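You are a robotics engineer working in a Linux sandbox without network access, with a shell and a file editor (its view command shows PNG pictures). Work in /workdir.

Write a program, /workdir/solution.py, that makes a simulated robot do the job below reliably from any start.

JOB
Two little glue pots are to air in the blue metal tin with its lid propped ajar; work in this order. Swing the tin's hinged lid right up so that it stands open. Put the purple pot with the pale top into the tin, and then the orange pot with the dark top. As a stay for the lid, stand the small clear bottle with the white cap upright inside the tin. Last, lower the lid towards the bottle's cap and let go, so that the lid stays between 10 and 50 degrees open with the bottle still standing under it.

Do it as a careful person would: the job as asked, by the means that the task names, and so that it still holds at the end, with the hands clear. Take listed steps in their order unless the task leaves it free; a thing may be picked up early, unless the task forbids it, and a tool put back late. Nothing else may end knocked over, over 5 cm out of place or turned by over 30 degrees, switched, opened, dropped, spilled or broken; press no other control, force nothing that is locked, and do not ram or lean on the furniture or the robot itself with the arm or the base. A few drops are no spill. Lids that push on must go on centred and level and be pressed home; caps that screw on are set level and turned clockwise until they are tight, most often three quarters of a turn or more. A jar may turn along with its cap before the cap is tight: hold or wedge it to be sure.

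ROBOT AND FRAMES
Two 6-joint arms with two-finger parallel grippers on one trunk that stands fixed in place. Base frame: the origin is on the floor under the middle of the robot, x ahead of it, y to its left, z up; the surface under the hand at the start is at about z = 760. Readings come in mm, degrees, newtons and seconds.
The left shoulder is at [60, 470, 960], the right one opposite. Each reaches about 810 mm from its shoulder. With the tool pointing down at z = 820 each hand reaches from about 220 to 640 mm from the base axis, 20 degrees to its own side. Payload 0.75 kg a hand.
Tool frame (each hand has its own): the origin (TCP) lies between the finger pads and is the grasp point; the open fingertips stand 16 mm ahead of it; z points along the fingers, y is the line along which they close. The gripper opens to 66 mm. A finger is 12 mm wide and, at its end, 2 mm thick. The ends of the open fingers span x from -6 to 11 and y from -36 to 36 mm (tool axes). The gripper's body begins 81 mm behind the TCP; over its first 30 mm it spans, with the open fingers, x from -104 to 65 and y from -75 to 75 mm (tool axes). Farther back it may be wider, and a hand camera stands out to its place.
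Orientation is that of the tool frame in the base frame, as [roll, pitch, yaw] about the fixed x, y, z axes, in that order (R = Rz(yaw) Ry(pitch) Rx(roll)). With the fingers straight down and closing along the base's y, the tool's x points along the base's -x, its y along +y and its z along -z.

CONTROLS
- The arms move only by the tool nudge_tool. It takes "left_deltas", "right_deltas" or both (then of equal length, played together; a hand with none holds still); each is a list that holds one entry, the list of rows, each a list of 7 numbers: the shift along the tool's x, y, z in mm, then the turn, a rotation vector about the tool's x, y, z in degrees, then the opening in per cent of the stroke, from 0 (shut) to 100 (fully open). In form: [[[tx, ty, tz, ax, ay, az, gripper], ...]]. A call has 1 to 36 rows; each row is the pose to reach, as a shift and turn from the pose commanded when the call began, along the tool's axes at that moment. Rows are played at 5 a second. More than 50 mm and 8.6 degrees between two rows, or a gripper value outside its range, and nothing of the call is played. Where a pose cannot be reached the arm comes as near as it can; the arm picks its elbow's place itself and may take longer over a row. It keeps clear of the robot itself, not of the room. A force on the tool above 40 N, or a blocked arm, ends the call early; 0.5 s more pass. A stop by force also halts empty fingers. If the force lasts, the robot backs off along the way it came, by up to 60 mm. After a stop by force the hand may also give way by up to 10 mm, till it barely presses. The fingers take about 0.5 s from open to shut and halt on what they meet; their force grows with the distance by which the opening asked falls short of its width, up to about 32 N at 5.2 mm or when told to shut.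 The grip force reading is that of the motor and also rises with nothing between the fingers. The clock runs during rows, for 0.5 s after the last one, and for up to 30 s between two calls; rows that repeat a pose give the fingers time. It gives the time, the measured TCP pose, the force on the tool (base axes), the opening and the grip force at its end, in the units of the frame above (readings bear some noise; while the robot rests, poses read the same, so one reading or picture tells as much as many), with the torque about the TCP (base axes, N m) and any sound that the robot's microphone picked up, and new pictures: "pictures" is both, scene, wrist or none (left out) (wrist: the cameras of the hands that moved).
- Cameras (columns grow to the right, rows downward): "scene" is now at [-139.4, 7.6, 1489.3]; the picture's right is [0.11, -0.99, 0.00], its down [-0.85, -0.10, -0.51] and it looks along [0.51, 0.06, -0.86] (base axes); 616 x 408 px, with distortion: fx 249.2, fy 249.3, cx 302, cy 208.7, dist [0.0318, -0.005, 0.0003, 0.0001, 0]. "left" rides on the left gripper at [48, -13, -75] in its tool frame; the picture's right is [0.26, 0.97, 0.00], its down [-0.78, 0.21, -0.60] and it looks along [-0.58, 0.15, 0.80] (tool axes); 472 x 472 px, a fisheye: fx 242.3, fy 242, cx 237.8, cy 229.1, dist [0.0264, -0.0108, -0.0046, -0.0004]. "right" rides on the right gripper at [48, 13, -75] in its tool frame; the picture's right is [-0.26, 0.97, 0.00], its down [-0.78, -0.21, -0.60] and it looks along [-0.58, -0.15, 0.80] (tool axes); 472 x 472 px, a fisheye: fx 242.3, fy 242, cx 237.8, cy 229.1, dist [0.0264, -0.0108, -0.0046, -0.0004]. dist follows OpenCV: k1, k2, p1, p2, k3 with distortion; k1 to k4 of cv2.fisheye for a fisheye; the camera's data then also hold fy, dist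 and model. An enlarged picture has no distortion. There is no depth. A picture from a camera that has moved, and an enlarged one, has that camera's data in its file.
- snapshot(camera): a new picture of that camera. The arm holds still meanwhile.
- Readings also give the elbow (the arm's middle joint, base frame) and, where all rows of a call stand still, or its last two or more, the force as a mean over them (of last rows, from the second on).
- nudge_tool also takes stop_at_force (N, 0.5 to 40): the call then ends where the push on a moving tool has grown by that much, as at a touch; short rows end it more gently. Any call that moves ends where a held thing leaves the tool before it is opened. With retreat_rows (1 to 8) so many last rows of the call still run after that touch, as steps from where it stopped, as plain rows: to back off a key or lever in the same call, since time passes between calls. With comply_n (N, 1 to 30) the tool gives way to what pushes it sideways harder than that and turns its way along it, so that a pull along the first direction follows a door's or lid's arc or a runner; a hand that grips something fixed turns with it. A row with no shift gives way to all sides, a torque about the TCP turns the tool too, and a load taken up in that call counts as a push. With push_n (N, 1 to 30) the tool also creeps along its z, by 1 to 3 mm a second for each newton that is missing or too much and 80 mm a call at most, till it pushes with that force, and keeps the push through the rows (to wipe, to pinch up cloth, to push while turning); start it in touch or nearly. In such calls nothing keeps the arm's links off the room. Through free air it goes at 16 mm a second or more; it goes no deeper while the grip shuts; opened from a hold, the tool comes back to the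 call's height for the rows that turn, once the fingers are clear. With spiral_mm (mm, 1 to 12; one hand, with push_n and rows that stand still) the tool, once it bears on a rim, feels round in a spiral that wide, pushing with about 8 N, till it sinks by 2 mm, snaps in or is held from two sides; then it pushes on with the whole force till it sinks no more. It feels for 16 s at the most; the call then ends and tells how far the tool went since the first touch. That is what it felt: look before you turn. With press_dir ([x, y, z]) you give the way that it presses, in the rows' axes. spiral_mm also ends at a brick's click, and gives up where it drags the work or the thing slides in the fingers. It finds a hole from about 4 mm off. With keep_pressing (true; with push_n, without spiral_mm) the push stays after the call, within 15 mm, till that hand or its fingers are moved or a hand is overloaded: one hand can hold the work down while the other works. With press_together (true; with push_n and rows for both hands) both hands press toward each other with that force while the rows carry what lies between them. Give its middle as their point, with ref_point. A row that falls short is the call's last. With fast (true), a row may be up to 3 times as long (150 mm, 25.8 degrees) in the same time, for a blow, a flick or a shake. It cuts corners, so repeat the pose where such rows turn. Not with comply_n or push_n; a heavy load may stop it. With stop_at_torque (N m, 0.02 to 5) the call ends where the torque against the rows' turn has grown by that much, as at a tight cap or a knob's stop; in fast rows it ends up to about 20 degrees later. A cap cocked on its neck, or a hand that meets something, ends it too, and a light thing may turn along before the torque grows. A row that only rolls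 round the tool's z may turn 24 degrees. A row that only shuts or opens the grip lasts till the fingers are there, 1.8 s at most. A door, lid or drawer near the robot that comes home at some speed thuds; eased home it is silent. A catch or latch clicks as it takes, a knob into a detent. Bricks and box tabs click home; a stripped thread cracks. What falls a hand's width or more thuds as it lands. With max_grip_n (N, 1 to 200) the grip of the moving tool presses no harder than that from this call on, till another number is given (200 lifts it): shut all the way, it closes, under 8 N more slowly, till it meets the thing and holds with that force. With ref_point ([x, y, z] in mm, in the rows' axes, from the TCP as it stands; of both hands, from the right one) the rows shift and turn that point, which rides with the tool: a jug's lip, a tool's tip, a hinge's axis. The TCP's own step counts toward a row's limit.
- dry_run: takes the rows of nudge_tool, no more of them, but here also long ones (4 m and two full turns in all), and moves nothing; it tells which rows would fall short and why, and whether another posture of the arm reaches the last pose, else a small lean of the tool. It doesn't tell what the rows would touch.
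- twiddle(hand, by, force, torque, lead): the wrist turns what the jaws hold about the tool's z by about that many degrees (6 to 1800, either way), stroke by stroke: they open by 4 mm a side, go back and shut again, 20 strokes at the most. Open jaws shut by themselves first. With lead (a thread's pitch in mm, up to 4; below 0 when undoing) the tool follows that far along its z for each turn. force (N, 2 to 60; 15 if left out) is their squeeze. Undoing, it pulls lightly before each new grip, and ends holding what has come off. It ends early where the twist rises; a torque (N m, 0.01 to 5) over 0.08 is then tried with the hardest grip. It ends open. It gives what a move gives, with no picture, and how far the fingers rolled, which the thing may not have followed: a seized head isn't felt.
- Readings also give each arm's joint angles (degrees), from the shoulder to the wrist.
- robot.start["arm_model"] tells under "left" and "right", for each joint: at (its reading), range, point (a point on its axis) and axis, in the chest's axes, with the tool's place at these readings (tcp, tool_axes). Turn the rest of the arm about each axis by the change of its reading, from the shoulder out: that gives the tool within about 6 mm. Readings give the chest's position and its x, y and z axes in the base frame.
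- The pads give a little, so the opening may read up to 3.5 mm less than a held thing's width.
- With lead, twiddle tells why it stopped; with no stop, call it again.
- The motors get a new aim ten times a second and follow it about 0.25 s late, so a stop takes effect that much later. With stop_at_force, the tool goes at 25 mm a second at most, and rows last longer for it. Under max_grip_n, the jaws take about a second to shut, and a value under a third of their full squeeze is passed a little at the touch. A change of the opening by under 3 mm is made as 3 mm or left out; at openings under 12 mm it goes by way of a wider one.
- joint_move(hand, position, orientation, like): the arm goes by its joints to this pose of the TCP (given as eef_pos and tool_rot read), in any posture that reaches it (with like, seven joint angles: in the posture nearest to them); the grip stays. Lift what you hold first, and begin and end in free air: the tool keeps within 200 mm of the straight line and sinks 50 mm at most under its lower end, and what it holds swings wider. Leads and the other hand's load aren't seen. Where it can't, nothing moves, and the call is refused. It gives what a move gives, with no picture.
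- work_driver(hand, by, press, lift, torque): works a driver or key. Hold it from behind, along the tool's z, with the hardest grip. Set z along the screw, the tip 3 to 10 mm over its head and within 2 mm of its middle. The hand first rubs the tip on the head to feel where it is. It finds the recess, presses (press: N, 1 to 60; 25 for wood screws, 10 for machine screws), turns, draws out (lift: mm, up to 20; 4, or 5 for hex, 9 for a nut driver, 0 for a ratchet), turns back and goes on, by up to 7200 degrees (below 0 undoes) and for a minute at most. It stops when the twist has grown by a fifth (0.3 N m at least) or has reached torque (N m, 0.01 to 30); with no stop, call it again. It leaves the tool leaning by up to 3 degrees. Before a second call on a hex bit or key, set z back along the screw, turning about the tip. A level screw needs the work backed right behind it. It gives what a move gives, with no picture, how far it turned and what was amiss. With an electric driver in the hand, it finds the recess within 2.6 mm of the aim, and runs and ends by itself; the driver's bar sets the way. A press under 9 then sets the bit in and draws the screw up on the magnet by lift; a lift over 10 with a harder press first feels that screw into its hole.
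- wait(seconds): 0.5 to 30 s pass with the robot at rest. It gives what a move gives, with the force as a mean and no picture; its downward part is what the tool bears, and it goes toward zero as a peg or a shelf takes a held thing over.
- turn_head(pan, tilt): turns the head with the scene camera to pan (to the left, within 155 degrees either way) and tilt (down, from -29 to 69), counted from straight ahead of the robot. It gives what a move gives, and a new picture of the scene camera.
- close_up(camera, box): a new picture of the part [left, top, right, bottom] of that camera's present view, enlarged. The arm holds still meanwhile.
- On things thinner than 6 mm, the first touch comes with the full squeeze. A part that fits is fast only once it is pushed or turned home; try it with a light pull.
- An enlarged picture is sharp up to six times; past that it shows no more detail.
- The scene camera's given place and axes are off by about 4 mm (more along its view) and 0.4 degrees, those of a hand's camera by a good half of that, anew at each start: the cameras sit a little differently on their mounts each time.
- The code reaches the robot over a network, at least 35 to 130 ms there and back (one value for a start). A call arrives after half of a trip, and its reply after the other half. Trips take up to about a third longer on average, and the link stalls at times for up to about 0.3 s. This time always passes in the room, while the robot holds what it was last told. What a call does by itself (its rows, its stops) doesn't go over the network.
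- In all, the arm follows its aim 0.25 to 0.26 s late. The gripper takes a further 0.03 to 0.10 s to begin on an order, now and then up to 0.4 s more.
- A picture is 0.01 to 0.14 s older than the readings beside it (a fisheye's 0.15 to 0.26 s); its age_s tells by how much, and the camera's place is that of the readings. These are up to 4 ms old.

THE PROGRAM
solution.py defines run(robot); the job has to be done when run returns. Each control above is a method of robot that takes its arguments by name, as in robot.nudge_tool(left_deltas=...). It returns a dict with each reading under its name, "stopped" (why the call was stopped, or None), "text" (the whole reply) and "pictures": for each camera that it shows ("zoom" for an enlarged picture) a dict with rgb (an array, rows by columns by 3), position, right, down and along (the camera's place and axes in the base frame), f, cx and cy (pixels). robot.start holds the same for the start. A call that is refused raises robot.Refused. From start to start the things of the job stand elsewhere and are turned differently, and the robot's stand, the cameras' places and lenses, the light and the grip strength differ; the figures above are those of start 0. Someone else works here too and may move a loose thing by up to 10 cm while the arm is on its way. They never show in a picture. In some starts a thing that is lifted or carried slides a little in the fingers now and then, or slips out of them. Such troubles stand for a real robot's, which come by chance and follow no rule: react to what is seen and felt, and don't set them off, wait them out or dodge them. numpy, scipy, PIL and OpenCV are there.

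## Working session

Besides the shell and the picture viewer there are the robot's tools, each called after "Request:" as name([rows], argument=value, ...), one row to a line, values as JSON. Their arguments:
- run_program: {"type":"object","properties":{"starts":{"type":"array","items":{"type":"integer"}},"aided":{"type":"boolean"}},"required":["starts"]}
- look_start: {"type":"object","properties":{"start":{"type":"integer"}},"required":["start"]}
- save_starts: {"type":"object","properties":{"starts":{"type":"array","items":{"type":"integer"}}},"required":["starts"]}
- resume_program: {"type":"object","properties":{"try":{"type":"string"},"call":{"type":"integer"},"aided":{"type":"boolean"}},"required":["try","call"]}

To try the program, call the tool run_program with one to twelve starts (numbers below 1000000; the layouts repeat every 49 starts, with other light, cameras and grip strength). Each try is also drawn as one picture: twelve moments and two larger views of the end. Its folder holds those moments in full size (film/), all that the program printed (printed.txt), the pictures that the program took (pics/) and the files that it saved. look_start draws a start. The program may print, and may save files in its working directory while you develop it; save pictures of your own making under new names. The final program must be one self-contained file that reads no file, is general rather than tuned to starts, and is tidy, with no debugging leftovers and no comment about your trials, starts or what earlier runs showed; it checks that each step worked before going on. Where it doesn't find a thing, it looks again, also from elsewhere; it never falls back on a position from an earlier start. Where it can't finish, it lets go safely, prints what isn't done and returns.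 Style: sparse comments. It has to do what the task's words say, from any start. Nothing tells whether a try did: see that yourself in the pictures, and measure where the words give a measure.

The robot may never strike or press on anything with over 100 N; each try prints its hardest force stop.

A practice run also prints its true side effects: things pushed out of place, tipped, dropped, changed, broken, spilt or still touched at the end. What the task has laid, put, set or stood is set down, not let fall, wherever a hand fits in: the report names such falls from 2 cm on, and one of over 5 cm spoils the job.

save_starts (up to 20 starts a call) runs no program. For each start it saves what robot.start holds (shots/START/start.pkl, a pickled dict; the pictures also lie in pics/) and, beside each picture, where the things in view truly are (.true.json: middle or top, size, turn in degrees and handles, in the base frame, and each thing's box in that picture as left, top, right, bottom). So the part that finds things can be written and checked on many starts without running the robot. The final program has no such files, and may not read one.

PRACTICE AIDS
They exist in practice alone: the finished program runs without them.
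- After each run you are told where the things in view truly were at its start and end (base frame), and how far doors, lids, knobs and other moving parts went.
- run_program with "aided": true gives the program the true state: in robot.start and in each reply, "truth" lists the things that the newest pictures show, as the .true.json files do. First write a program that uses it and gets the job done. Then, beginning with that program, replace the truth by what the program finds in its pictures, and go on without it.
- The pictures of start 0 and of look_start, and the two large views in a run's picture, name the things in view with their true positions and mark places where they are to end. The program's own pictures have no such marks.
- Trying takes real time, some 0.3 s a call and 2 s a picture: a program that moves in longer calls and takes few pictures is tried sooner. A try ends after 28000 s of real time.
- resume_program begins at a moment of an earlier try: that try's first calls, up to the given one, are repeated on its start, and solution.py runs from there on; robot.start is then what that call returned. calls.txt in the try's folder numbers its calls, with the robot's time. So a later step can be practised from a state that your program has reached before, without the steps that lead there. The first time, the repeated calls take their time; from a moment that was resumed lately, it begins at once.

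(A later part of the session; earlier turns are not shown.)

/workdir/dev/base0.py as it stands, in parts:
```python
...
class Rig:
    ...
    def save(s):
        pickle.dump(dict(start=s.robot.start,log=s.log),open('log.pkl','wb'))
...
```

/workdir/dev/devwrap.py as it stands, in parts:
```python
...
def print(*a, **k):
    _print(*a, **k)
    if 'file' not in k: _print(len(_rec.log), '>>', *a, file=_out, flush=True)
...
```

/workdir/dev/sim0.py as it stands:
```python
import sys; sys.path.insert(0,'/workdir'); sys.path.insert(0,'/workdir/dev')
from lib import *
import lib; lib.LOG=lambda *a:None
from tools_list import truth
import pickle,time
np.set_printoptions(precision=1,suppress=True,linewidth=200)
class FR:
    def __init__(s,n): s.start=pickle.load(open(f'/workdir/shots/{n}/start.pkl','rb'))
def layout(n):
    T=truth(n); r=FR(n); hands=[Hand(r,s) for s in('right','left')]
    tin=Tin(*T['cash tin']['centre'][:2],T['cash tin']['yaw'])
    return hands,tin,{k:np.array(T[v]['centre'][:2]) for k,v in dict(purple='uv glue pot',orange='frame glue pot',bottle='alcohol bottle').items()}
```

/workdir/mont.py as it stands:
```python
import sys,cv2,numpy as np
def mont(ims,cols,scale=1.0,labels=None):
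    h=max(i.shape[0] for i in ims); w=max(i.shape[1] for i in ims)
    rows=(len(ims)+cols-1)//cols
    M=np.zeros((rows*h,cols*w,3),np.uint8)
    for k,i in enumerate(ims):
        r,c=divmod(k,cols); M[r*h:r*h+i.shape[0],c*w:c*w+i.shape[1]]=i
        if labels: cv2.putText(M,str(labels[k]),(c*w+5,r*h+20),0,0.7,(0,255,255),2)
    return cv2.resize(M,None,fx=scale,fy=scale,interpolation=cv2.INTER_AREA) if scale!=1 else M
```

```bash
cd /workdir/dev; cat p4_plan.py; python - <<'E'
from PIL import Image
ims=[Image.open(p).convert('RGB') for p in ['../runs/032_start1012/pics/196_right.png','../runs/032_start1012/pics/189_right.png','../runs/032_start1012/pics/193_zoom.png','../runs/032_start1016/pics/157_right.png','../runs/032_start1016/pics/151_right.png','../runs/032_start1016/pics/154_zoom.png','../runs/032_start1019/pics/185_right.png','../runs/032_start1019/pics/179_right.png','../runs/032_start1019/pics/182_zoom.png']]
W=Image.new('RGB',(1500,1350))
for i,im in enumerate(ims):
    im=im.copy(); im.thumbnail((500,450)); W.paste(im,((i%3)*500,(i//3)*450))
W.save('/tmp/v3.png')
E
```

```text
def chain(a, b):
    """Balls (x, y, z, radius) that fill a tapering rod."""
    a, b = np.array(a, float), np.array(b, float)
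    length, along, balls = norm(b[:3] - a[:3]), 0.0, [a]
    while along < length:
        along += max(balls[-1][3], 3.5)
        balls.append(a + (b - a) * min(along / length, 1))
    return np.array(balls)


@cache
def hand_balls(side, opening):
    """Balls round the hand in the tool's frame, with room for error."""
    camera_y = 15 if side == "right" else -15
    parts = [[(56, camera_y, -82, 20), (35, camera_y, -85, 18), (-85, 0, -118, 39), (-50, 0, -115, 32)],
             chain((-13, -60, -93, 23), (-13, 60, -93, 23)), chain((19, -60, -93, 23), (19, 60, -93, 23)),
             chain((0, 0, -125, 40), (0, 0, -HAND_LENGTH, 42))]
    for sign in (-1, 1):
        tip, root = sign * (opening / 2 + 1), sign * (opening / 2 + 11.5)
        parts += [chain((-0.3, tip, 14.5, 2), (-7, root, -42, 14)), chain((6.9, tip, 14.5, 2), (12, root, -42, 14)),
                  [(20, root, -46, 15), (-14, root, -56, 16), (3, root, -68, 27)]]
    return np.concatenate(parts)


def solid(frame, low, high, rounding=0.0):
    """A box, grown sideways by rounding: its inverse frame, middle, half size and rounding."""
    low, high = np.array(low, float), np.array(high, float)
    return np.linalg.inv(frame), (low + high) / 2, (high - low) / 2, rounding


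def distance_to(points, middle, half, rounding):
    q = np.abs(points - middle) - half
    flat = np.hypot(np.maximum(q[..., 0], 0), np.maximum(q[..., 1], 0)) - rounding
    flat += np.minimum(np.maximum(q[..., 0], q[..., 1]), 0)
    return np.hypot(np.maximum(flat, 0), np.maximum(q[..., 2], 0)) + np.minimum(np.maximum(flat, q[..., 2]), 0)


def room_solids(middle, back):
    """The bench, the robot's deck, and what stands behind the work, which lies about y = middle up to x = back."""
    far = 3000
    boxes = [((-far, -far, 0), (far, far, BENCH_Z)), ((-far, -far, 0), (175, far, BENCH_Z + 85)),
             ((610, -far, 0), (far, far, BENCH_Z + 40)), ((660, -far, 0), (far, far, BENCH_Z + 130)),
             ((back, -far, 0), (far, middle - 215, BENCH_Z + 25)), ((max(back, 545), -far, 0), (far, middle - 290, far)),
             ((back, middle + 170, 0), (far, far, BENCH_Z + 80))]
    return [solid(np.eye(4), *box) for box in boxes]


def wall_solids(tin):
    walls = []
    for axis, side in grid([0, 1], [0, 1]):
        box = TIN_BOX.copy()
        box[1 - side, axis] = box[side, axis] + (2 - 4 * side)
        walls.append(solid(tin.body(), *box))
    return walls


def lid_solids(tin, angle=None):
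    return [solid(tin.lid(angle), *box) for box in (LID_BOX, TAB_BOX)]


def risks(hand, poses, opening, solids, load=None, least_radius=0.0, grazing=0.0):
    """For each pose, how near it comes to things and to the arm's limits; infinite where it will not do."""
    shape, poses = np.shape(poses)[:-1], np.reshape(poses, (-1, 6))
    joints, elbow, wrist = hand.posture(poses)
    slack, span = np.minimum(joints - JOINT_RANGE[0], JOINT_RANGE[1] - joints), norm(wrist - hand.shoulder)
    risk = np.exp(-np.maximum(slack, 0) / 6).sum(1) + (np.maximum(span - EASY_REACH, 0) / 12) ** 2
    risk[(slack < 0).any(1) | (span > REACH)] = np.inf
    for bad in hand.bad_poses:
        gap = poses - bad
        gap[:, 3] = wrap(gap[:, 3])
        risk += 2 * np.exp(-(norm(gap * POSE_SCALE / [3, 3, 3, 1, 1, 1]) / 25) ** 2)
    some = np.flatnonzero(np.isfinite(risk))
    balls = hand_balls(hand.side, round(opening))
    balls = balls if load is None else np.concatenate([balls, load])
    shares, thickness = np.transpose(FOREARM_BALLS)
    arm = wrist[some, None] + shares[:, None] * (elbow - wrist)[some, None]
    points = np.concatenate([apply(tool_frame(poses[some]), balls[:, :3]), arm], 1)
    radii = np.maximum(np.r_[balls[:, 3], thickness], least_radius)
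    for into, *size in solids:
        gaps = distance_to(apply(into if into.ndim == 2 else into[some], points), *size) - radii
        gaps, clear = np.maximum(gaps, 0), gaps.min(1) > 0
        near = (gaps / np.clip(radii / 2 + 3, 4, 12)).min(1)
        risk[some] += np.where(clear, 3 * np.exp(-near) + grazing * np.exp(-gaps.min(1) / 4), np.inf)
        some, points = some[clear], points[clear]
    return risk.reshape(shape)


def route(hand, start, goal, opening, solids, load=None):
    """Corners of a clear path from start to goal, and its toll. A load keeps its lean and stays low over the bench."""
    def risk(poses):
        return risks(hand, poses, opening, solids, load, TRAVEL_RADIUS, 40)

    path = unwound(hand.shoulder, [start, goal])
    straight = risk(polyline(path, 15))
    if straight.max() < min(max(straight[0], straight[-1]) + 0.5, 10):
        return path, norm((path[1] - path[0]) * POSE_SCALE) * (1 + 1.5 * straight.mean())
    random, rounds = np.random.default_rng(0), 0
    for attempt in range(8):
        spread = np.array([90, 90, 70, 40, 25 * (load is None), 0]) * (0.4 if rounds else 1 + attempt / 5)
        count = 250 if rounds else 700 * (1 + attempt)
        line = polyline(path, 10)
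        nodes = line[random.integers(len(line), size=count)] + spread * random.random((count, 1)) * random.normal(size=(count, 6))
        nodes = np.concatenate([path, nodes[risk(nodes) < 20]])
        near = cKDTree(nodes * POSE_SCALE).query(nodes * POSE_SCALE, min(9, len(nodes)))[1]
        pairs = np.r_[np.c_[np.repeat(near[:, 0], near.shape[1]), near.ravel()], grid(*[np.arange(len(path))] * 2)]
        a, b = np.unique(np.sort(pairs[pairs[:, 0] != pairs[:, 1]]), axis=0).T
        lengths = norm((nodes[b] - nodes[a]) * POSE_SCALE)
        counts = (lengths // 18 + 1).astype(int)
        edge = np.repeat(np.arange(len(a)), counts)
        share = (np.arange(len(edge)) - (np.cumsum(counts) - counts)[edge] + 0.5) / counts[edge]
        poses = nodes[a[edge]] + share[:, None] * (nodes[b] - nodes[a])[edge]
        exposure = np.maximum(poses[:, 2] - path[[0, -1], 2].max(), 0) / 30 + np.maximum(WORK_LOW[0] + 50 - poses[:, 0], 0) / 15
        toll = 1 + 1.5 * risk(poses) + (load is not None) * exposure
        cost = np.bincount(edge, toll) * lengths / counts + 5
        free = np.isfinite(cost)
        graph = csr_matrix((cost[free], (a[free], b[free])), shape=(len(nodes),) * 2)
        total, before = dijkstra(graph, False, len(path) - 1, return_predecessors=True)
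        if np.isfinite(total[0]):
            order = [0]
            while before[order[-1]] >= 0:
                order.append(before[order[-1]])
            path, least, rounds = nodes[order], total[0], rounds + 1
        if rounds == 3 or (attempt == 2 and not rounds):
            break
    if not rounds:
        raise Trouble(f"no clear way for the {hand.side} hand")
    return path, least


def unwound(shoulder, poses):
    """The same poses with headings that do not wind the wrist up between them."""
    poses = np.array(poses, float)
    outward = bearing(poses[..., :3] - shoulder)
    poses[..., 3] = outward + wrap(poses[..., 3] - outward)
    return poses


@dataclass
class Swing:
    """A way of moving the lid with the fingertips at the sides of its tab, about which they pivot."""
    hand: Hand
    flip: int
    tilt: float
    angles: np.ndarray = None
    leans: np.ndarray = None
    cost: float = np.inf

    def pinch(self):
        """The point of the tool that goes to the tab."""
        return TIP - [0, 0, PINCH_DEPTH]

    def angle(self, tin):
        """The lid's angle at which the hand now is."""
        point = apply(self.hand.frame(), [self.pinch()])[0]
        return float(bearing(np.array([HINGE_Y - tin.local(point[:2])[1], point[2] - HINGE_Z])))

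    def pose(self, tin, angle, lean=None, out=0.0):
        if lean is None:
            order = np.argsort(self.angles)
            lean = np.interp(angle, self.angles[order], self.leans[order])
        at = apply(tin.lid(angle), (TAB_PINCH + np.multiply.outer(out, [0, 1, 0]))[..., None, :])[..., 0, :]
        return pose_with(self.pinch(), at, tin.yaw + 90 * self.flip, self.flip * lean, self.tilt)

    def way_in(self, tin, angle, lean=None):
        """From the pose for looking at the tab to the pose for pinching it."""
        beside = self.pose(tin, angle, lean, out=10)
        return np.array([backed(beside, TAB_VIEW), backed(beside, TAB_VIEW / 2), beside, self.pose(tin, angle, lean)])

    def arc(self, tin, end, rise):
        """From where the hand is to an angle. Near the top it bears inwards: a pull would lift and drag the tin."""
        start = self.angle(tin)
        angles = np.linspace(start, end, int(abs(end - start) / 2) + 2)
        inwards = INWARDS * np.clip(np.minimum(np.abs(angles - start) / 5, (angles - 30) / 30), 0, 1)
        poses = self.pose(tin, angles, out=-inwards)
        poses[:, 2] += np.linspace(rise, 0, len(poses))
        return poses[1:]

    def edge_on(self, tin, leans):
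        """Near 1 where the hand's camera would see the lid only by its edge."""
        eyes = (tool_frame(self.way_in(tin, tin.angle, leans)[2]) @ self.hand.mount)[:, :3, 3]
        sight = apply(np.linalg.inv(tin.lid()), eyes) - TAB_PINCH
        return np.exp(-(5 * sight[:, 2] / norm(sight)) ** 2)

    def plan(self, tin, end, solids):
        """Choose the lean at each angle so that the arm stays clear and moves smoothly."""
        angles = np.linspace(tin.angle, end, int(abs(end - tin.angle) / 5) + 2)
        leans = np.arange(-84.0, 100, 4)
        angle, lean = grid(angles, leans).T
        poses, askew = self.pose(tin, angle, lean), np.abs(lean + angle - 90)
        solids = solids + wall_solids(tin)

        def plate(angle):
            return [solid(tin.lid(angle), LID_BOX[0], LID_BOX[1] - [0, 5, 0])]

        cost = risks(self.hand, poses, TAB_WIDTH, solids + plate(angle)) + (np.maximum(askew - 60, 0) / 35) ** 2
        cost = np.where(askew > 128, np.inf, cost).reshape(len(angles), -1)
        for k in (0, -1):
            ways = self.way_in(tin, angles[k], leans)
            cost[k] += 0.15 * len(angles) * risks(self.hand, ways, FULL_OPENING, solids + plate(angles[k])).max(0)
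        cost[0] += len(angles) * (1.2 if tin.angle < 60 else 0.15) * self.edge_on(tin, leans)
        joints = self.hand.posture(poses)[0].reshape(len(angles), len(leans), 6)
        total, trail = cost[0], []
        for k in range(1, len(angles)):
            swept = np.abs(joints[k][:, None] - joints[k - 1]).max(-1)
            pivot = (leans[:, None] + angles[k]) - (leans + angles[k - 1])
            options = total + (swept / 14) ** 2 + (pivot / 14) ** 2 + np.where(swept > 28, np.inf, 0)
            trail.append(options.argmin(1))
            total = options.min(1) + cost[k]
        picks = [total.argmin()]
        for back in trail[::-1]:
            picks.append(back[picks[-1]])
        cost = total.min() / len(angles) + (self.tilt / 6) ** 2 + 0.2 * (self.flip * leans[picks].mean() < 0)
        return replace(self, angles=angles, leans=leans[picks[::-1]], cost=cost)


def plan_swings(hands, tin, end, solids):
    """All the ways there are of taking the lid to an angle, the best first."""
    swings = []
    for hand in hands:
        away = np.sign(tin.local(hand.shoulder[:2])[0])
        swings += [Swing(hand, flip, tilt * away * flip).plan(tin, end, solids) for flip in (1, -1) for tilt in (0, 4, 8)]
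    return sorted((swing for swing in swings if np.isfinite(swing.cost)), key=lambda swing: swing.cost)


def plan_push(hand, tin, shift, surroundings):
    """How a fingertip best pushes the shut tin through its middle: the cost, and the way down, along and up again."""
    along = np.r_[shift / norm(shift), 0]
    depth = 1 / (np.abs(along @ tin.body()[:3, :2]) / TIN_HALF).max()
    finger, heading, lean = grid([-1, 1], np.arange(0, 360, 15), np.arange(-50, 51, 10)).T
    tips = TIP + np.outer(finger, [0, FULL_OPENING / 2, 0])
    start = pose_with(tips, [tin.x, tin.y, TIN_RIM_Z - 15] - (depth + 22) * along, heading, lean)
    end, clear = shifted(start, *(shift + 16 * along[:2])), shifted(start, *shift)
    ways = np.stack([shifted(start, z=50), start, end, clear, shifted(clear, z=50)], 1)
    costs = risks(hand, ways[:, :2], FULL_OPENING, wall_solids(tin) + lid_solids(tin), None, TRAVEL_RADIUS).max(1)
    for k in np.flatnonzero(np.isfinite(costs)):
        costs[k] = max(costs[k], risks(hand, polyline(ways[k], 12), FULL_OPENING, surroundings, None, TRAVEL_RADIUS).max())
    return costs.min(), ways[costs.argmin()]


@dataclass
class Stances:
    """Ways down to a grip on a thing, each with the thing's foot, the lean for setting it down and a cost."""
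    feet: np.ndarray
    ways: np.ndarray
    leans: np.ndarray
    costs: np.ndarray

    def __getitem__(self, index):
        return Stances(self.feet[index], self.ways[index], self.leans[index], self.costs[index])

    def leaning(self, lean):
        return self[self.leans == lean]


def stances(hand, thing, solids, feet=None, righting=0.0):
    """Ways down to a thing where it is, or at one of these feet. The hand will then turn by righting."""
    aligned = 0 < thing.tipped < 135
    headings = ([0, 180] if feet is None else [0]) if aligned else np.arange(0, 360, 15)
    feet = thing.foot[None] if feet is None else feet
    in_tin = (feet[:, 2] > BENCH_Z).all()
    opening, rise = RELEASE_OPENING if in_tin else FULL_OPENING, thing.most_slide + (76 if in_tin else 41)
    index, heading, lean = grid(np.arange(len(feet)), headings, CARRY_LEANS).T
    feet, sense = feet[index.astype(int)], np.where(aligned & (heading > 0), -1, 1)
    poses = unwound(hand.shoulder, thing.pose(feet, heading + aligned * thing.heading, lean - sense * righting))
    risk = risks(hand, poses, opening, solids)
    feet, poses, lean, risk = (part[np.isfinite(risk)] for part in (feet, poses, lean, risk))
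    awkward = (poses[:, 4] / 30) ** 2 + (hand.posture(poses)[0][:, 5] / 130) ** 2
    near, options = shifted(poses, z=8), []
    for far in [shifted(near, z=rise)] + [backed(near, rise)] * (not in_tin):
        ways = np.stack([far, (2 * far + near) / 3, (far + 2 * near) / 3, near, poses], 1)
        worst = np.maximum(risks(hand, far, opening, solids, None, TRAVEL_RADIUS), risks(hand, ways[:, 1:3], opening, solids).max(1))
        options.append((feet, ways, lean, np.maximum(risk, worst) + awkward))
    found = Stances(*map(np.concatenate, zip(*options)))
    return found[np.isfinite(found.costs)]


@dataclass
class Carry:
    hand: Hand
    take: Stances
    leave: Stances
    cost: float
    tipped: float = 0.0

    def held(self, thing):
        lying = self.tipped == 90 and thing.tipped < 135
        return replace(thing, tipped=self.tipped, heading=lying * round(thing.heading - self.take.ways[-1, 3]))


def pair_up(hand, takes, leaves):
    """For each lean, the take and the leave that go best together."""
    carries = []
    for lean in CARRY_LEANS:
        a, b = takes.leaning(lean), leaves.leaning(lean)
        total = a.costs[:, None] + b.costs + (np.subtract.outer(a.ways[:, 0, 3], b.ways[:, 0, 3]) / 100) ** 2
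        if np.isfinite(total).any():
            i, j = np.unravel_index(total.argmin(), total.shape)
            carries.append(Carry(hand, a[i], b[j], total[i, j]))
    return carries


def plan_carries(hands, thing, solids, feet):
    """Ways of standing a thing on one of these places, the best first."""
    upright = replace(thing, tipped=0.0)
    carries = [carry for hand in hands if thing.tipped < 135
               for carry in pair_up(hand, stances(hand, thing, solids, None, thing.tipped), stances(hand, upright, solids, feet))]
    return sorted(carries, key=lambda carry: carry.cost)


def plan_relays(hands, thing, tipped, solids, later_solids, bench_feet, tin_feet):
    """Ways of leaving a thing on the bench, tipped by so much, where it can be fetched from. The costs include that."""
    @cache
    def fetching(k, heading):
        stop, costs = replace(thing, foot=bench_feet[k], tipped=tipped, heading=heading), []
        for hand in hands:
            takes = stances(hand, stop, later_solids, None, min(tipped, 90))
            costs += list(takes.costs) if tipped else [carry.cost for carry in pair_up(hand, takes, leaves[hand])]
        return min(costs, default=np.inf) + 3 + norm(stop.foot - thing.foot) / 200

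    leaves, relays = {hand: stances(hand, replace(thing, tipped=0.0), later_solids, tin_feet) for hand in hands}, []
    for hand in hands:
        takes = stances(hand, thing, solids, None, max(thing.tipped - tipped, 0))
        for k, heading in product(range(len(bench_feet) * takes.costs.any()), range(0, 360, 45 if tipped == 90 else 360)):
            stops = stances(hand, replace(thing, tipped=tipped, heading=heading), later_solids, bench_feet[k, None])
            for carry in pair_up(hand, takes, stops):
                carry.tipped = tipped
                carry.cost += fetching(k, (heading + carry.held(thing).heading) % 360)
                relays.append(carry)
    return [relay for relay in relays if np.isfinite(relay.cost)]


def viewpoint(hands, target, solids):
    """The hand and pose from which a place is best seen from above."""
    back, heading, lean = grid([170, 220, 270], np.arange(0, 360, 30), [-30, -10, 10, 30]).T
    options = []
    for hand in hands:
        poses = pose_with(np.c_[np.full(len(back), 10), 0 * back, back], target, heading, lean)
        eyes = (tool_frame(poses) @ hand.mount)[:, :3, 3]
        cost = risks(hand, poses, FULL_OPENING, solids, None, 25) + norm(eyes[:, :2] - target[:2]) / 60 + back / 200
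        options.append((cost.min(), hand, poses[cost.argmin()]))
    cost, hand, pose = min(options, key=lambda option: option[0])
    return (hand, pose) if np.isfinite(cost) else (None, None)
```

View /tmp/v3.png

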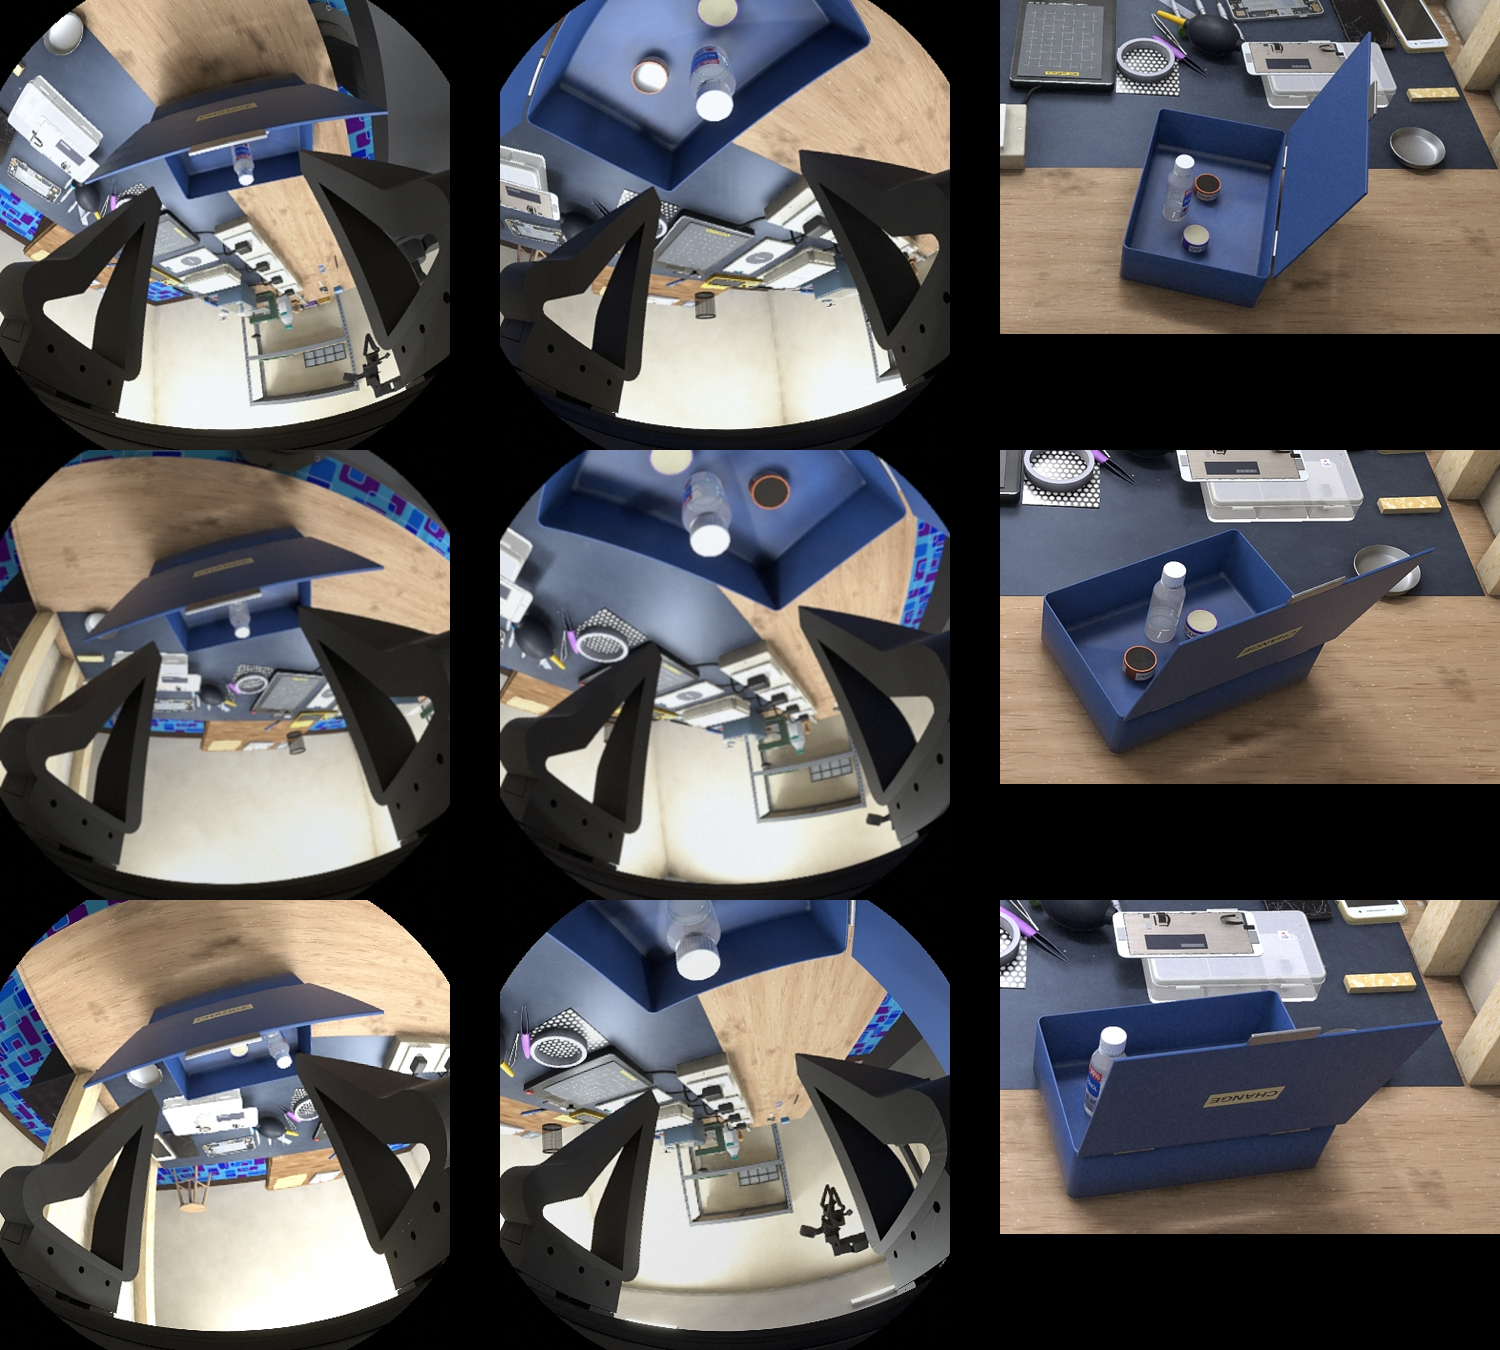

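```bash
cd /workdir/dev; ls ../runs/032_start1019/pics | grep png | tr '\n' ' '; python - <<'E'
from PIL import Image
import glob
ps=sorted(glob.glob('../runs/032_start1019/pics/*_right.png')+glob.glob('../runs/032_start1019/pics/*_left.png'))[-12:]
print(ps)
W=Image.new('RGB',(1600,1200))
for i,p in enumerate(ps):
    im=Image.open(p).convert('RGB'); im.thumbnail((400,400)); W.paste(im,((i%4)*400,(i//4)*400))
W.save('/tmp/v3.png')
E
```

```text
000_left.png 000_right.png 000_scene.png 003_scene.png 004_zoom.png 005_zoom.png 006_zoom.png 007_zoom.png 009_right.png 012_right.png 015_right.png 017_right.png 021_right.png 027_right.png 031_left.png 034_left.png 037_left.png 039_left.png 043_left.png 049_left.png 052_scene.png 053_zoom.png 054_zoom.png 055_zoom.png 056_zoom.png 057_zoom.png 058_zoom.png 061_right.png 063_right.png 077_right.png 080_zoom.png 081_zoom.png 082_zoom.png 084_zoom.png 085_zoom.png 088_right.png 090_right.png 101_zoom.png 102_zoom.png 103_zoom.png 104_zoom.png 107_right.png 109_right.png 116_right.png 124_right.png 127_zoom.png 128_zoom.png 129_zoom.png 132_right.png 134_right.png 141_right.png 149_right.png 152_zoom.png 153_zoom.png 157_right.png 159_right.png 167_right.png 179_right.png 182_zoom.png 183_zoom.png 185_right.png 187_right.png 198_zoom.png ['../runs/032_start1019/pics/116_right.png', '../runs/032_start1019/pics/124_right.png', '../runs/032_start1019/pics/132_right.png', '../runs/032_start1019/pics/134_right.png', '../runs/032_start1019/pics/141_right.png', '../runs/032_start1019/pics/149_right.png', '../runs/032_start1019/pics/157_right.png', '../runs/032_start1019/pics/159_right.png', '../runs/032_start1019/pics/167_right.png', '../runs/032_start1019/pics/179_right.png', '../runs/032_start1019/pics/185_right.png', '../runs/032_start1019/pics/187_right.png']
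```

View /tmp/v3.png

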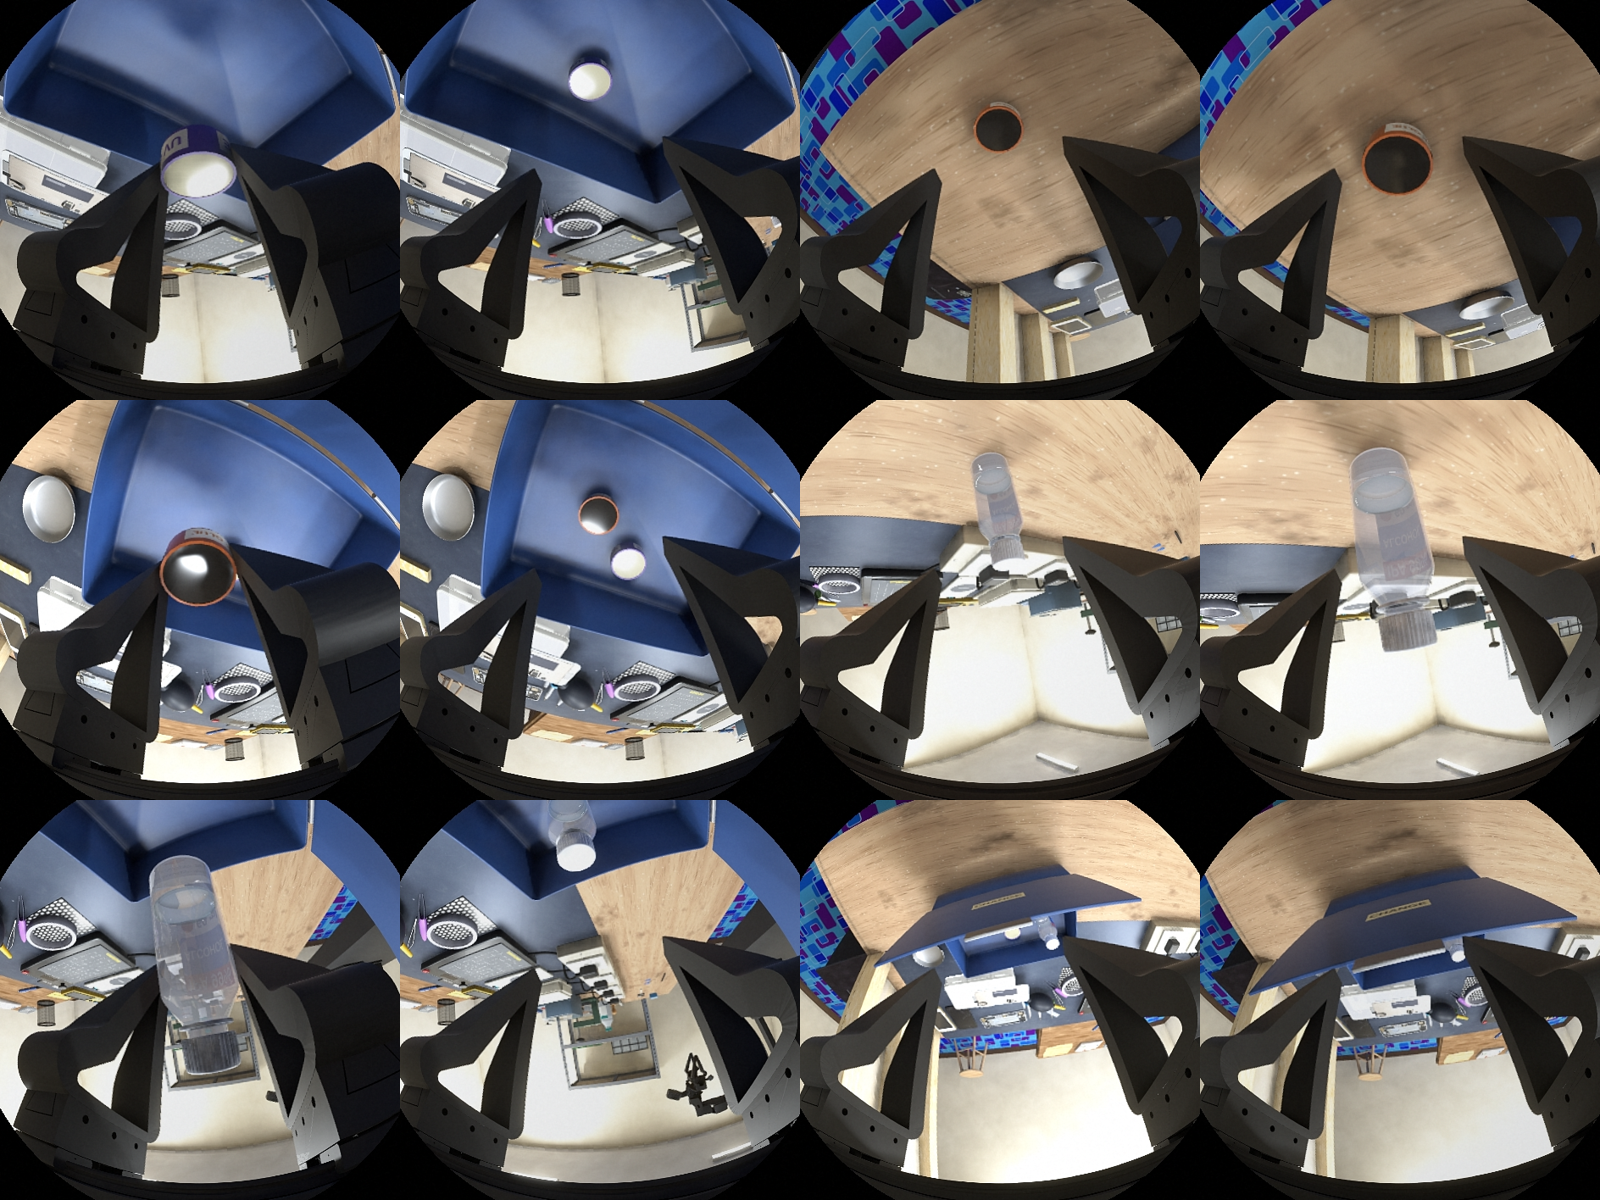

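```bash
cd /workdir/dev; cat devwrap.py; cat replay.py; grep -n -E 'NEXT|spot bottle|fallen|fit bottle|Trying' ../runs/038_start1022/log.txt | cut -c1-170 | head -130
```

```text
import pickle as _pickle, traceback as _tb
np.set_printoptions(precision=1, suppress=True, linewidth=200)
_real_run = run
_out = open('log.txt', 'w')
_rec = None
REPLAY = None
def _f(v):
    if isinstance(v, (float, np.floating)): return f'{v:.2f}'
    if isinstance(v, dict): return ' '.join(f'{k}={x:.2f}' for k, x in sorted(v.items()))
    if isinstance(v, Tin): return f'Tin({v.x:.1f},{v.y:.1f},{v.yaw:.1f},{v.angle:.1f})'
    return str(v).replace('\n', '')
def LOG(*a):
    print(len(_rec.log), *map(_f, a), file=_out, flush=True)
_print = print
def print(*a, **k):
    _print(*a, **k)
    if 'file' not in k: _print(len(_rec.log), '>>', *a, file=_out, flush=True)
class _Rec:
    def __init__(s, robot):
        s._r = robot; s.start = robot.start; s.Refused = robot.Refused; s.log = []; s.last = None; s.old = []
        if REPLAY:
            s.start, s.old = _pickle.load(open(f'/workdir/runs/{REPLAY[0]}/log.pkl', 'rb')); s.old = s.old[:REPLAY[1]]
    def __getattr__(s, name):
        f = getattr(s._r, name)
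        def call(**k):
            if len(s.log) < len(s.old):
                assert s.old[len(s.log)][0] == name, (len(s.log), name, s.old[len(s.log)][0])
                _, k, r = s.old[len(s.log)]
            else: r = f(**k)
            s.log.append((name, k, r))
            extra = [l for l in r.get('text', '').split('\n') if not l.startswith(('left_', 'right_', 'time_s', 'chest', 'head ')) and 'stops so far' not in l and 'times;' not in l and 'joints allow' not in l and 'taken' not in l and l.strip()]
            if extra: LOG('  #', name, extra)
            for t in r.get('truth') or []:
                if t['name'] in ('cash tin', 'cash tin lid', 'uv glue pot', 'frame glue pot', 'alcohol bottle'):
                    s.last = s.last or {}
                    v = (t.get('now'),) if t['name'] == 'cash tin lid' else (t['centre'], t['yaw'] if t['name'] == 'cash tin' else '', t.get('tilt'))
                    if s.last.get(t['name']) != v: LOG('  T', t['name'], *v)
                    s.last[t['name']] = v
            return r
        return call
def run(robot):
    global _rec
    _rec = _Rec(robot)
    try:
        _real_run(_rec)
    except Exception:
        _tb.print_exc(); _tb.print_exc(file=_out)
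    _out.flush()
    _pickle.dump((robot.start, _rec.log), open('log.pkl', 'wb'))
from sim0 import *
from PIL import Image
from mont import mont
def replay(run,upto=None):
    """calibrated views of all pictures of a run: {call: (camera, view, truth, hand)}"""
    st,log=pickle.load(open(f'/workdir/runs/{run}/log.pkl','rb'))
    class R: start=st
    hands={s:Hand(R,s) for s in('right','left')}; head=Head(R); T={}; out={}
    tiles=[r['pictures']['zoom'] for n,k,r in log if n=='close_up'][:4]
    bench=BenchMap([View(t) for t in tiles]); pics={'right':[],'left':[]}; cal=False
    for i,(n,k,r) in enumerate(log[:upto],1):
        T=dict(T)
        for t in r.get('truth') or []: T[t['name']]=t
        if 'right_tool_rot' in r: last=r
        for cam,p in (r.get('pictures') or {}).items():
            cam=k.get('camera',cam)
            if cam in hands:
                h=hands[cam]; h.reading=last; h.sight(p,bench); pics[cam].append(p)
                if len(pics[cam])==6: h.find_fingertips(pics[cam])
                if len(pics['left'])==6 and not cal:
                    cal=True; calibrate_scene(head,list(hands.values()),bench); bench=BenchMap([head.view(t) for t in tiles])
                if cal: out[i]=(cam,h.view(p),T,copy(h))
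            elif cal: out[i]=(cam,head.view(p),T,None)
    return out
def draw(view,pts,col=(0,255,0),scale=2):
    im=cv2.resize(view.rgb.astype(np.uint8),None,fx=scale,fy=scale)
    for u,v in (view.project(pts)+.5)*scale-.5: cv2.circle(im,(int(round(np.clip(u,-99,9999))),int(round(np.clip(v,-99,9999)))),1,col,-1)
    return im
def crop(im,view,c,half,scale=2):
    u,v=((view.project(c))*scale).astype(int); im=np.pad(im,((half,half),(half,half),(0,0)))
    u=np.clip(u,0,im.shape[1]-2*half); v=np.clip(v,0,im.shape[0]-2*half)
    return im[v:v+2*half,u:u+2*half]
def save(ims,cols,labels=None,scale=1): Image.fromarray(mont(ims,cols,scale,labels)).save('/workdir/pics/m1.png')
9:61 spot bottle 0.48 [468.8  96.5 760. ] False
10:61 spot bottle 0.46 [539.3  97.7 760. ] False
11:61 spot bottle 0.46 [541.3 130.9 760. ] False
12:62 spot bottle 0.44 [ 321.4 -115.5  760. ] False
13:62 spot bottle 0.38 [ 225.7 -193.8  760. ] False
14:62 spot bottle 0.35 [429.7 -74.7 760. ] False
15:63 spot bottle 0.73 [ 372.7 -318.   760. ] True
16:63 spot bottle 0.59 [ 570.5 -423.5  760. ] False
17:63 spot bottle 0.45 [ 347.1 -393.4  760. ] True
18:64 spot bottle 0.52 [ 465.9 -498.   760. ] False
19:64 spot bottle 0.49 [ 570.5 -423.7  760. ] False
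20:64 spot bottle 0.46 [ 347.8 -390.5  760. ] True
21:67 spot bottle 0.58 [ 468.8 -191.7  764. ] False
22:67 spot bottle 0.48 [ 343.1 -149.   764. ] False
23:67 spot bottle 0.45 [ 458.7 -271.6  764. ] False
24:67 fallen bottle 0.67 [ 266.8 -154.7  760. ] 90.00 87.95
25:67 fit bottle 0.51 [ 266.8 -154.7  760. ] 90.00 87.95
26:72 spot bottle 0.44 [ 267.6 -160.8  760. ] False
27:72 spot bottle 0.30 [ 256.7 -137.7  760. ] False
28:72 fallen bottle 0.61 [ 262.4 -174.6  760. ] 41.00 69.28
29:72 fit bottle 0.45 [ 262.4 -174.6  760. ] 41.00 69.28
30:75 spot bottle 0.86 [ 433.7 -420.4  760. ] True
31:75 spot bottle 0.61 [ 524.8 -436.9  760. ] False
32:75 spot bottle 0.44 [ 498.6 -452.2  760. ] False
33:75 fallen bottle 0.49 [ 533.7 -460.8  760. ] 65.00 39.48
34:75 fit bottle 0.33 [ 533.7 -460.8  760. ] 65.00 39.48
35:78 spot bottle 0.58 [ 525.9 -440.3  760. ] False
36:78 fallen bottle 0.56 [ 497.8 -478.3  760. ] 20.00 262.37
37:78 fit bottle 0.40 [ 497.8 -478.3  760. ] 20.00 262.37
38:83 spot bottle 0.68 [494.  78. 760.] False
39:83 spot bottle 0.61 [502.  103.6 760. ] False
40:83 spot bottle 0.61 [527.7  78.1 760. ] False
41:83 fallen bottle 0.67 [568.2 111.4 760. ] 90.00 186.77
42:83 fit bottle 0.51 [568.2 111.4 760. ] 90.00 186.77
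43:88 spot bottle 0.37 [564.9 112.4 760. ] False
44:88 fallen bottle 0.64 [571.6 143.9 760. ] 90.00 179.95
45:88 fit bottle 0.48 [571.6 143.9 760. ] 90.00 179.95
46:93 spot bottle 0.58 [ 237.7 -139.3  760. ] False
47:93 spot bottle 0.40 [ 273.6 -175.9  760. ] False
48:93 spot bottle 0.38 [ 259.7 -266.2  760. ] False
49:93 fallen bottle 0.60 [ 268.8 -180.5  760. ] 46.00 253.05
50:93 fit bottle 0.44 [ 268.8 -180.5  760. ] 46.00 253.05
51:98 spot bottle 0.43 [ 267.8 -172.   760. ] False
52:98 spot bottle 0.35 [ 255.2 -201.   760. ] False
53:98 fallen bottle 0.61 [ 262.4 -185.6  760. ] 45.00 244.70
54:98 fit bottle 0.45 [ 262.4 -185.6  760. ] 45.00 244.70
55:101 spot bottle 0.84 [ 425.5 -485.8  760. ] True
56:101 spot bottle 0.61 [ 511.2 -503.1  760. ] False
57:101 spot bottle 0.43 [ 453.2 -414.1  760. ] False
58:101 fallen bottle 0.63 [ 492.2 -566.   760. ] 46.00 248.90
59:101 fit bottle 0.47 [ 492.2 -566.   760. ] 46.00 248.90
60:104 spot bottle 0.29 [ 498.  -565.5  760. ] False
61:104 fallen bottle 0.61 [ 508.4 -547.2  760. ] 90.00 270.43
62:104 fit bottle 0.45 [ 508.4 -547.2  760. ] 90.00 270.43
63:107 spot bottle 0.79 [405.9  83.3 760. ] False
64:107 spot bottle 0.68 [545.5 168.8 760. ] False
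65:107 spot bottle 0.64 [516.5 188.3 760. ] False
66:107 fallen bottle 0.71 [526.2 186.1 760. ] 45.00 251.27
67:107 fit bottle 0.55 [526.2 186.1 760. ] 45.00 251.27
68:110 spot bottle 0.49 [537.8 195.  760. ] False
69:110 spot bottle 0.39 [530.8 170.9 760. ] False
70:110 fallen bottle 0.64 [538.5 152.5 760. ] 51.00 261.26
71:110 fit bottle 0.48 [538.5 152.5 760. ] 51.00 261.26
72:110 NEXT open the lid
86:126 spot bottle 0.48 [468.8  96.7 760. ] False
87:126 spot bottle 0.46 [541.3 130.9 760. ] False
88:126 spot bottle 0.45 [539.3  97.7 760. ] False
89:127 spot bottle 0.43 [430.  -80.9 760. ] False
90:127 spot bottle 0.39 [ 447.5 -117.1  760. ] False
91:127 spot bottle 0.37 [ 448.  -137.1  760. ] False
92:128 spot bottle 0.54 [ 570.5 -423.8  760. ] False
93:128 spot bottle 0.47 [ 347.2 -393.1  760. ] True
94:128 spot bottle 0.47 [ 555.1 -238.4  760. ] False
95:129 spot bottle 0.51 [ 466.3 -498.   760. ] False
96:129 spot bottle 0.48 [ 474.3 -422.1  760. ] False
97:129 spot bottle 0.47 [ 347.9 -390.5  760. ] True
98:132 spot bottle 0.65 [ 472.7 -111.7  764. ] False
99:132 spot bottle 0.53 [ 483.9 -145.4  764. ] False
100:132 spot bottle 0.46 [ 452.1 -111.4  764. ] False
101:132 fallen bottle 0.51 [432.7 -87.6 760. ] 45.00 336.45
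102:132 fit bottle 0.35 [432.7 -87.6 760. ] 45.00 336.45
103:137 spot bottle 0.39 [430.5 -96.3 760. ] False
104:137 spot bottle 0.26 [453.2 -95.7 760. ] False
105:137 fallen bottle 0.56 [458.7 -93.4 760. ] 90.00 182.98
106:137 fit bottle 0.40 [458.7 -93.4 760. ] 90.00 182.98
107:140 spot bottle 0.94 [ 427.5 -431.9  760. ] True
108:140 spot bottle 0.58 [ 315.4 -299.2  760. ] False
109:140 spot bottle 0.54 [ 533.5 -455.   760. ] False
110:140 fallen bottle 0.73 [ 282.2 -308.8  760. ] 70.00 84.20
111:140 fit bottle 0.57 [ 282.2 -308.8  760. ] 70.00 84.20
112:143 fallen bottle 0.59 [ 252.3 -300.3  760. ] 90.00 269.92
113:143 fit bottle 0.43 [ 252.3 -300.3  760. ] 90.00 269.92
114:148 spot bottle 0.91 [404.7  85.9 760. ] False
115:148 fit bottle 0.93 [405.9  85.3 760. ] 0.00 -0.00
116:148 NEXT put the purple pot into the tin
135:169 spot bottle 0.47 [469.   96.6 760. ] False
136:169 spot bottle 0.46 [539.8  98.1 760. ] False
137:169 spot bottle 0.42 [555.4  72.9 760. ] False
138:170 spot bottle 0.47 [469.   96.4 760. ] False
139:170 spot bottle 0.46 [539.3  97.8 760. ] False
140:170 spot bottle 0.45 [541.3 130.8 760. ] False
141:171 spot bottle 0.45 [ 363.1 -174.6  760. ] True
142:171 spot bottle 0.44 [429.9 -80.9 760. ] False
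143:171 spot bottle 0.40 [ 447.3 -117.4  760. ] False
144:172 spot bottle 0.53 [ 570.5 -423.7  760. ] False
145:172 spot bottle 0.51 [ 473.6 -422.1  760. ] False
146:172 spot bottle 0.47 [ 555.1 -238.4  760. ] False
147:173 spot bottle 0.51 [ 465.8 -498.   760. ] False
148:173 spot bottle 0.47 [ 474.7 -422.2  760. ] False
149:173 spot bottle 0.40 [ 570.5 -423.5  760. ] False
150:176 spot bottle 1.00 [ 430.1 -208.2  764. ] True
151:176 spot bottle 0.52 [ 481.2 -121.1  764. ] False
152:176 spot bottle 0.51 [ 495.4 -245.3  764. ] False
153:176 fallen bottle 0.62 [ 417.1 -175.4  764. ] 58.00 292.85
154:176 fit bottle 0.46 [ 417.1 -175.4  764. ] 58.00 292.85
155:179 spot bottle 0.99 [ 417.4 -188.3  764. ] True
156:179 fallen bottle 0.54 [ 507.8 -160.8  764. ] 77.00 97.32
157:179 fit bottle 0.38 [ 507.8 -160.8  764. ] 77.00 97.32
158:182 spot bottle 0.55 [ 365.6 -567.5  760. ] False
159:182 spot bottle 0.54 [ 527.5 -459.5  760. ] False
160:182 spot bottle 0.53 [ 570.4 -526.4  760. ] False
161:182 fallen bottle 0.54 [ 563.7 -463.2  760. ] 90.00 180.86
162:182 fit bottle 0.38 [ 563.7 -463.2  760. ] 90.00 180.86
163:185 fallen bottle 0.58 [ 501.5 -526.4  760. ] 51.00 261.03
164:185 fit bottle 0.42 [ 501.5 -526.4  760. ] 51.00 261.03
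165:190 spot bottle 0.85 [405.2  86.8 760. ] False
166:190 fit bottle 0.88 [405.4  86.6 760. ] 0.00 -0.01
167:190 NEXT put the orange pot into the tin
186:212 spot bottle 0.47 [469.   96.6 760. ] False
187:212 spot bottle 0.46 [539.6  97.9 760. ] False
```

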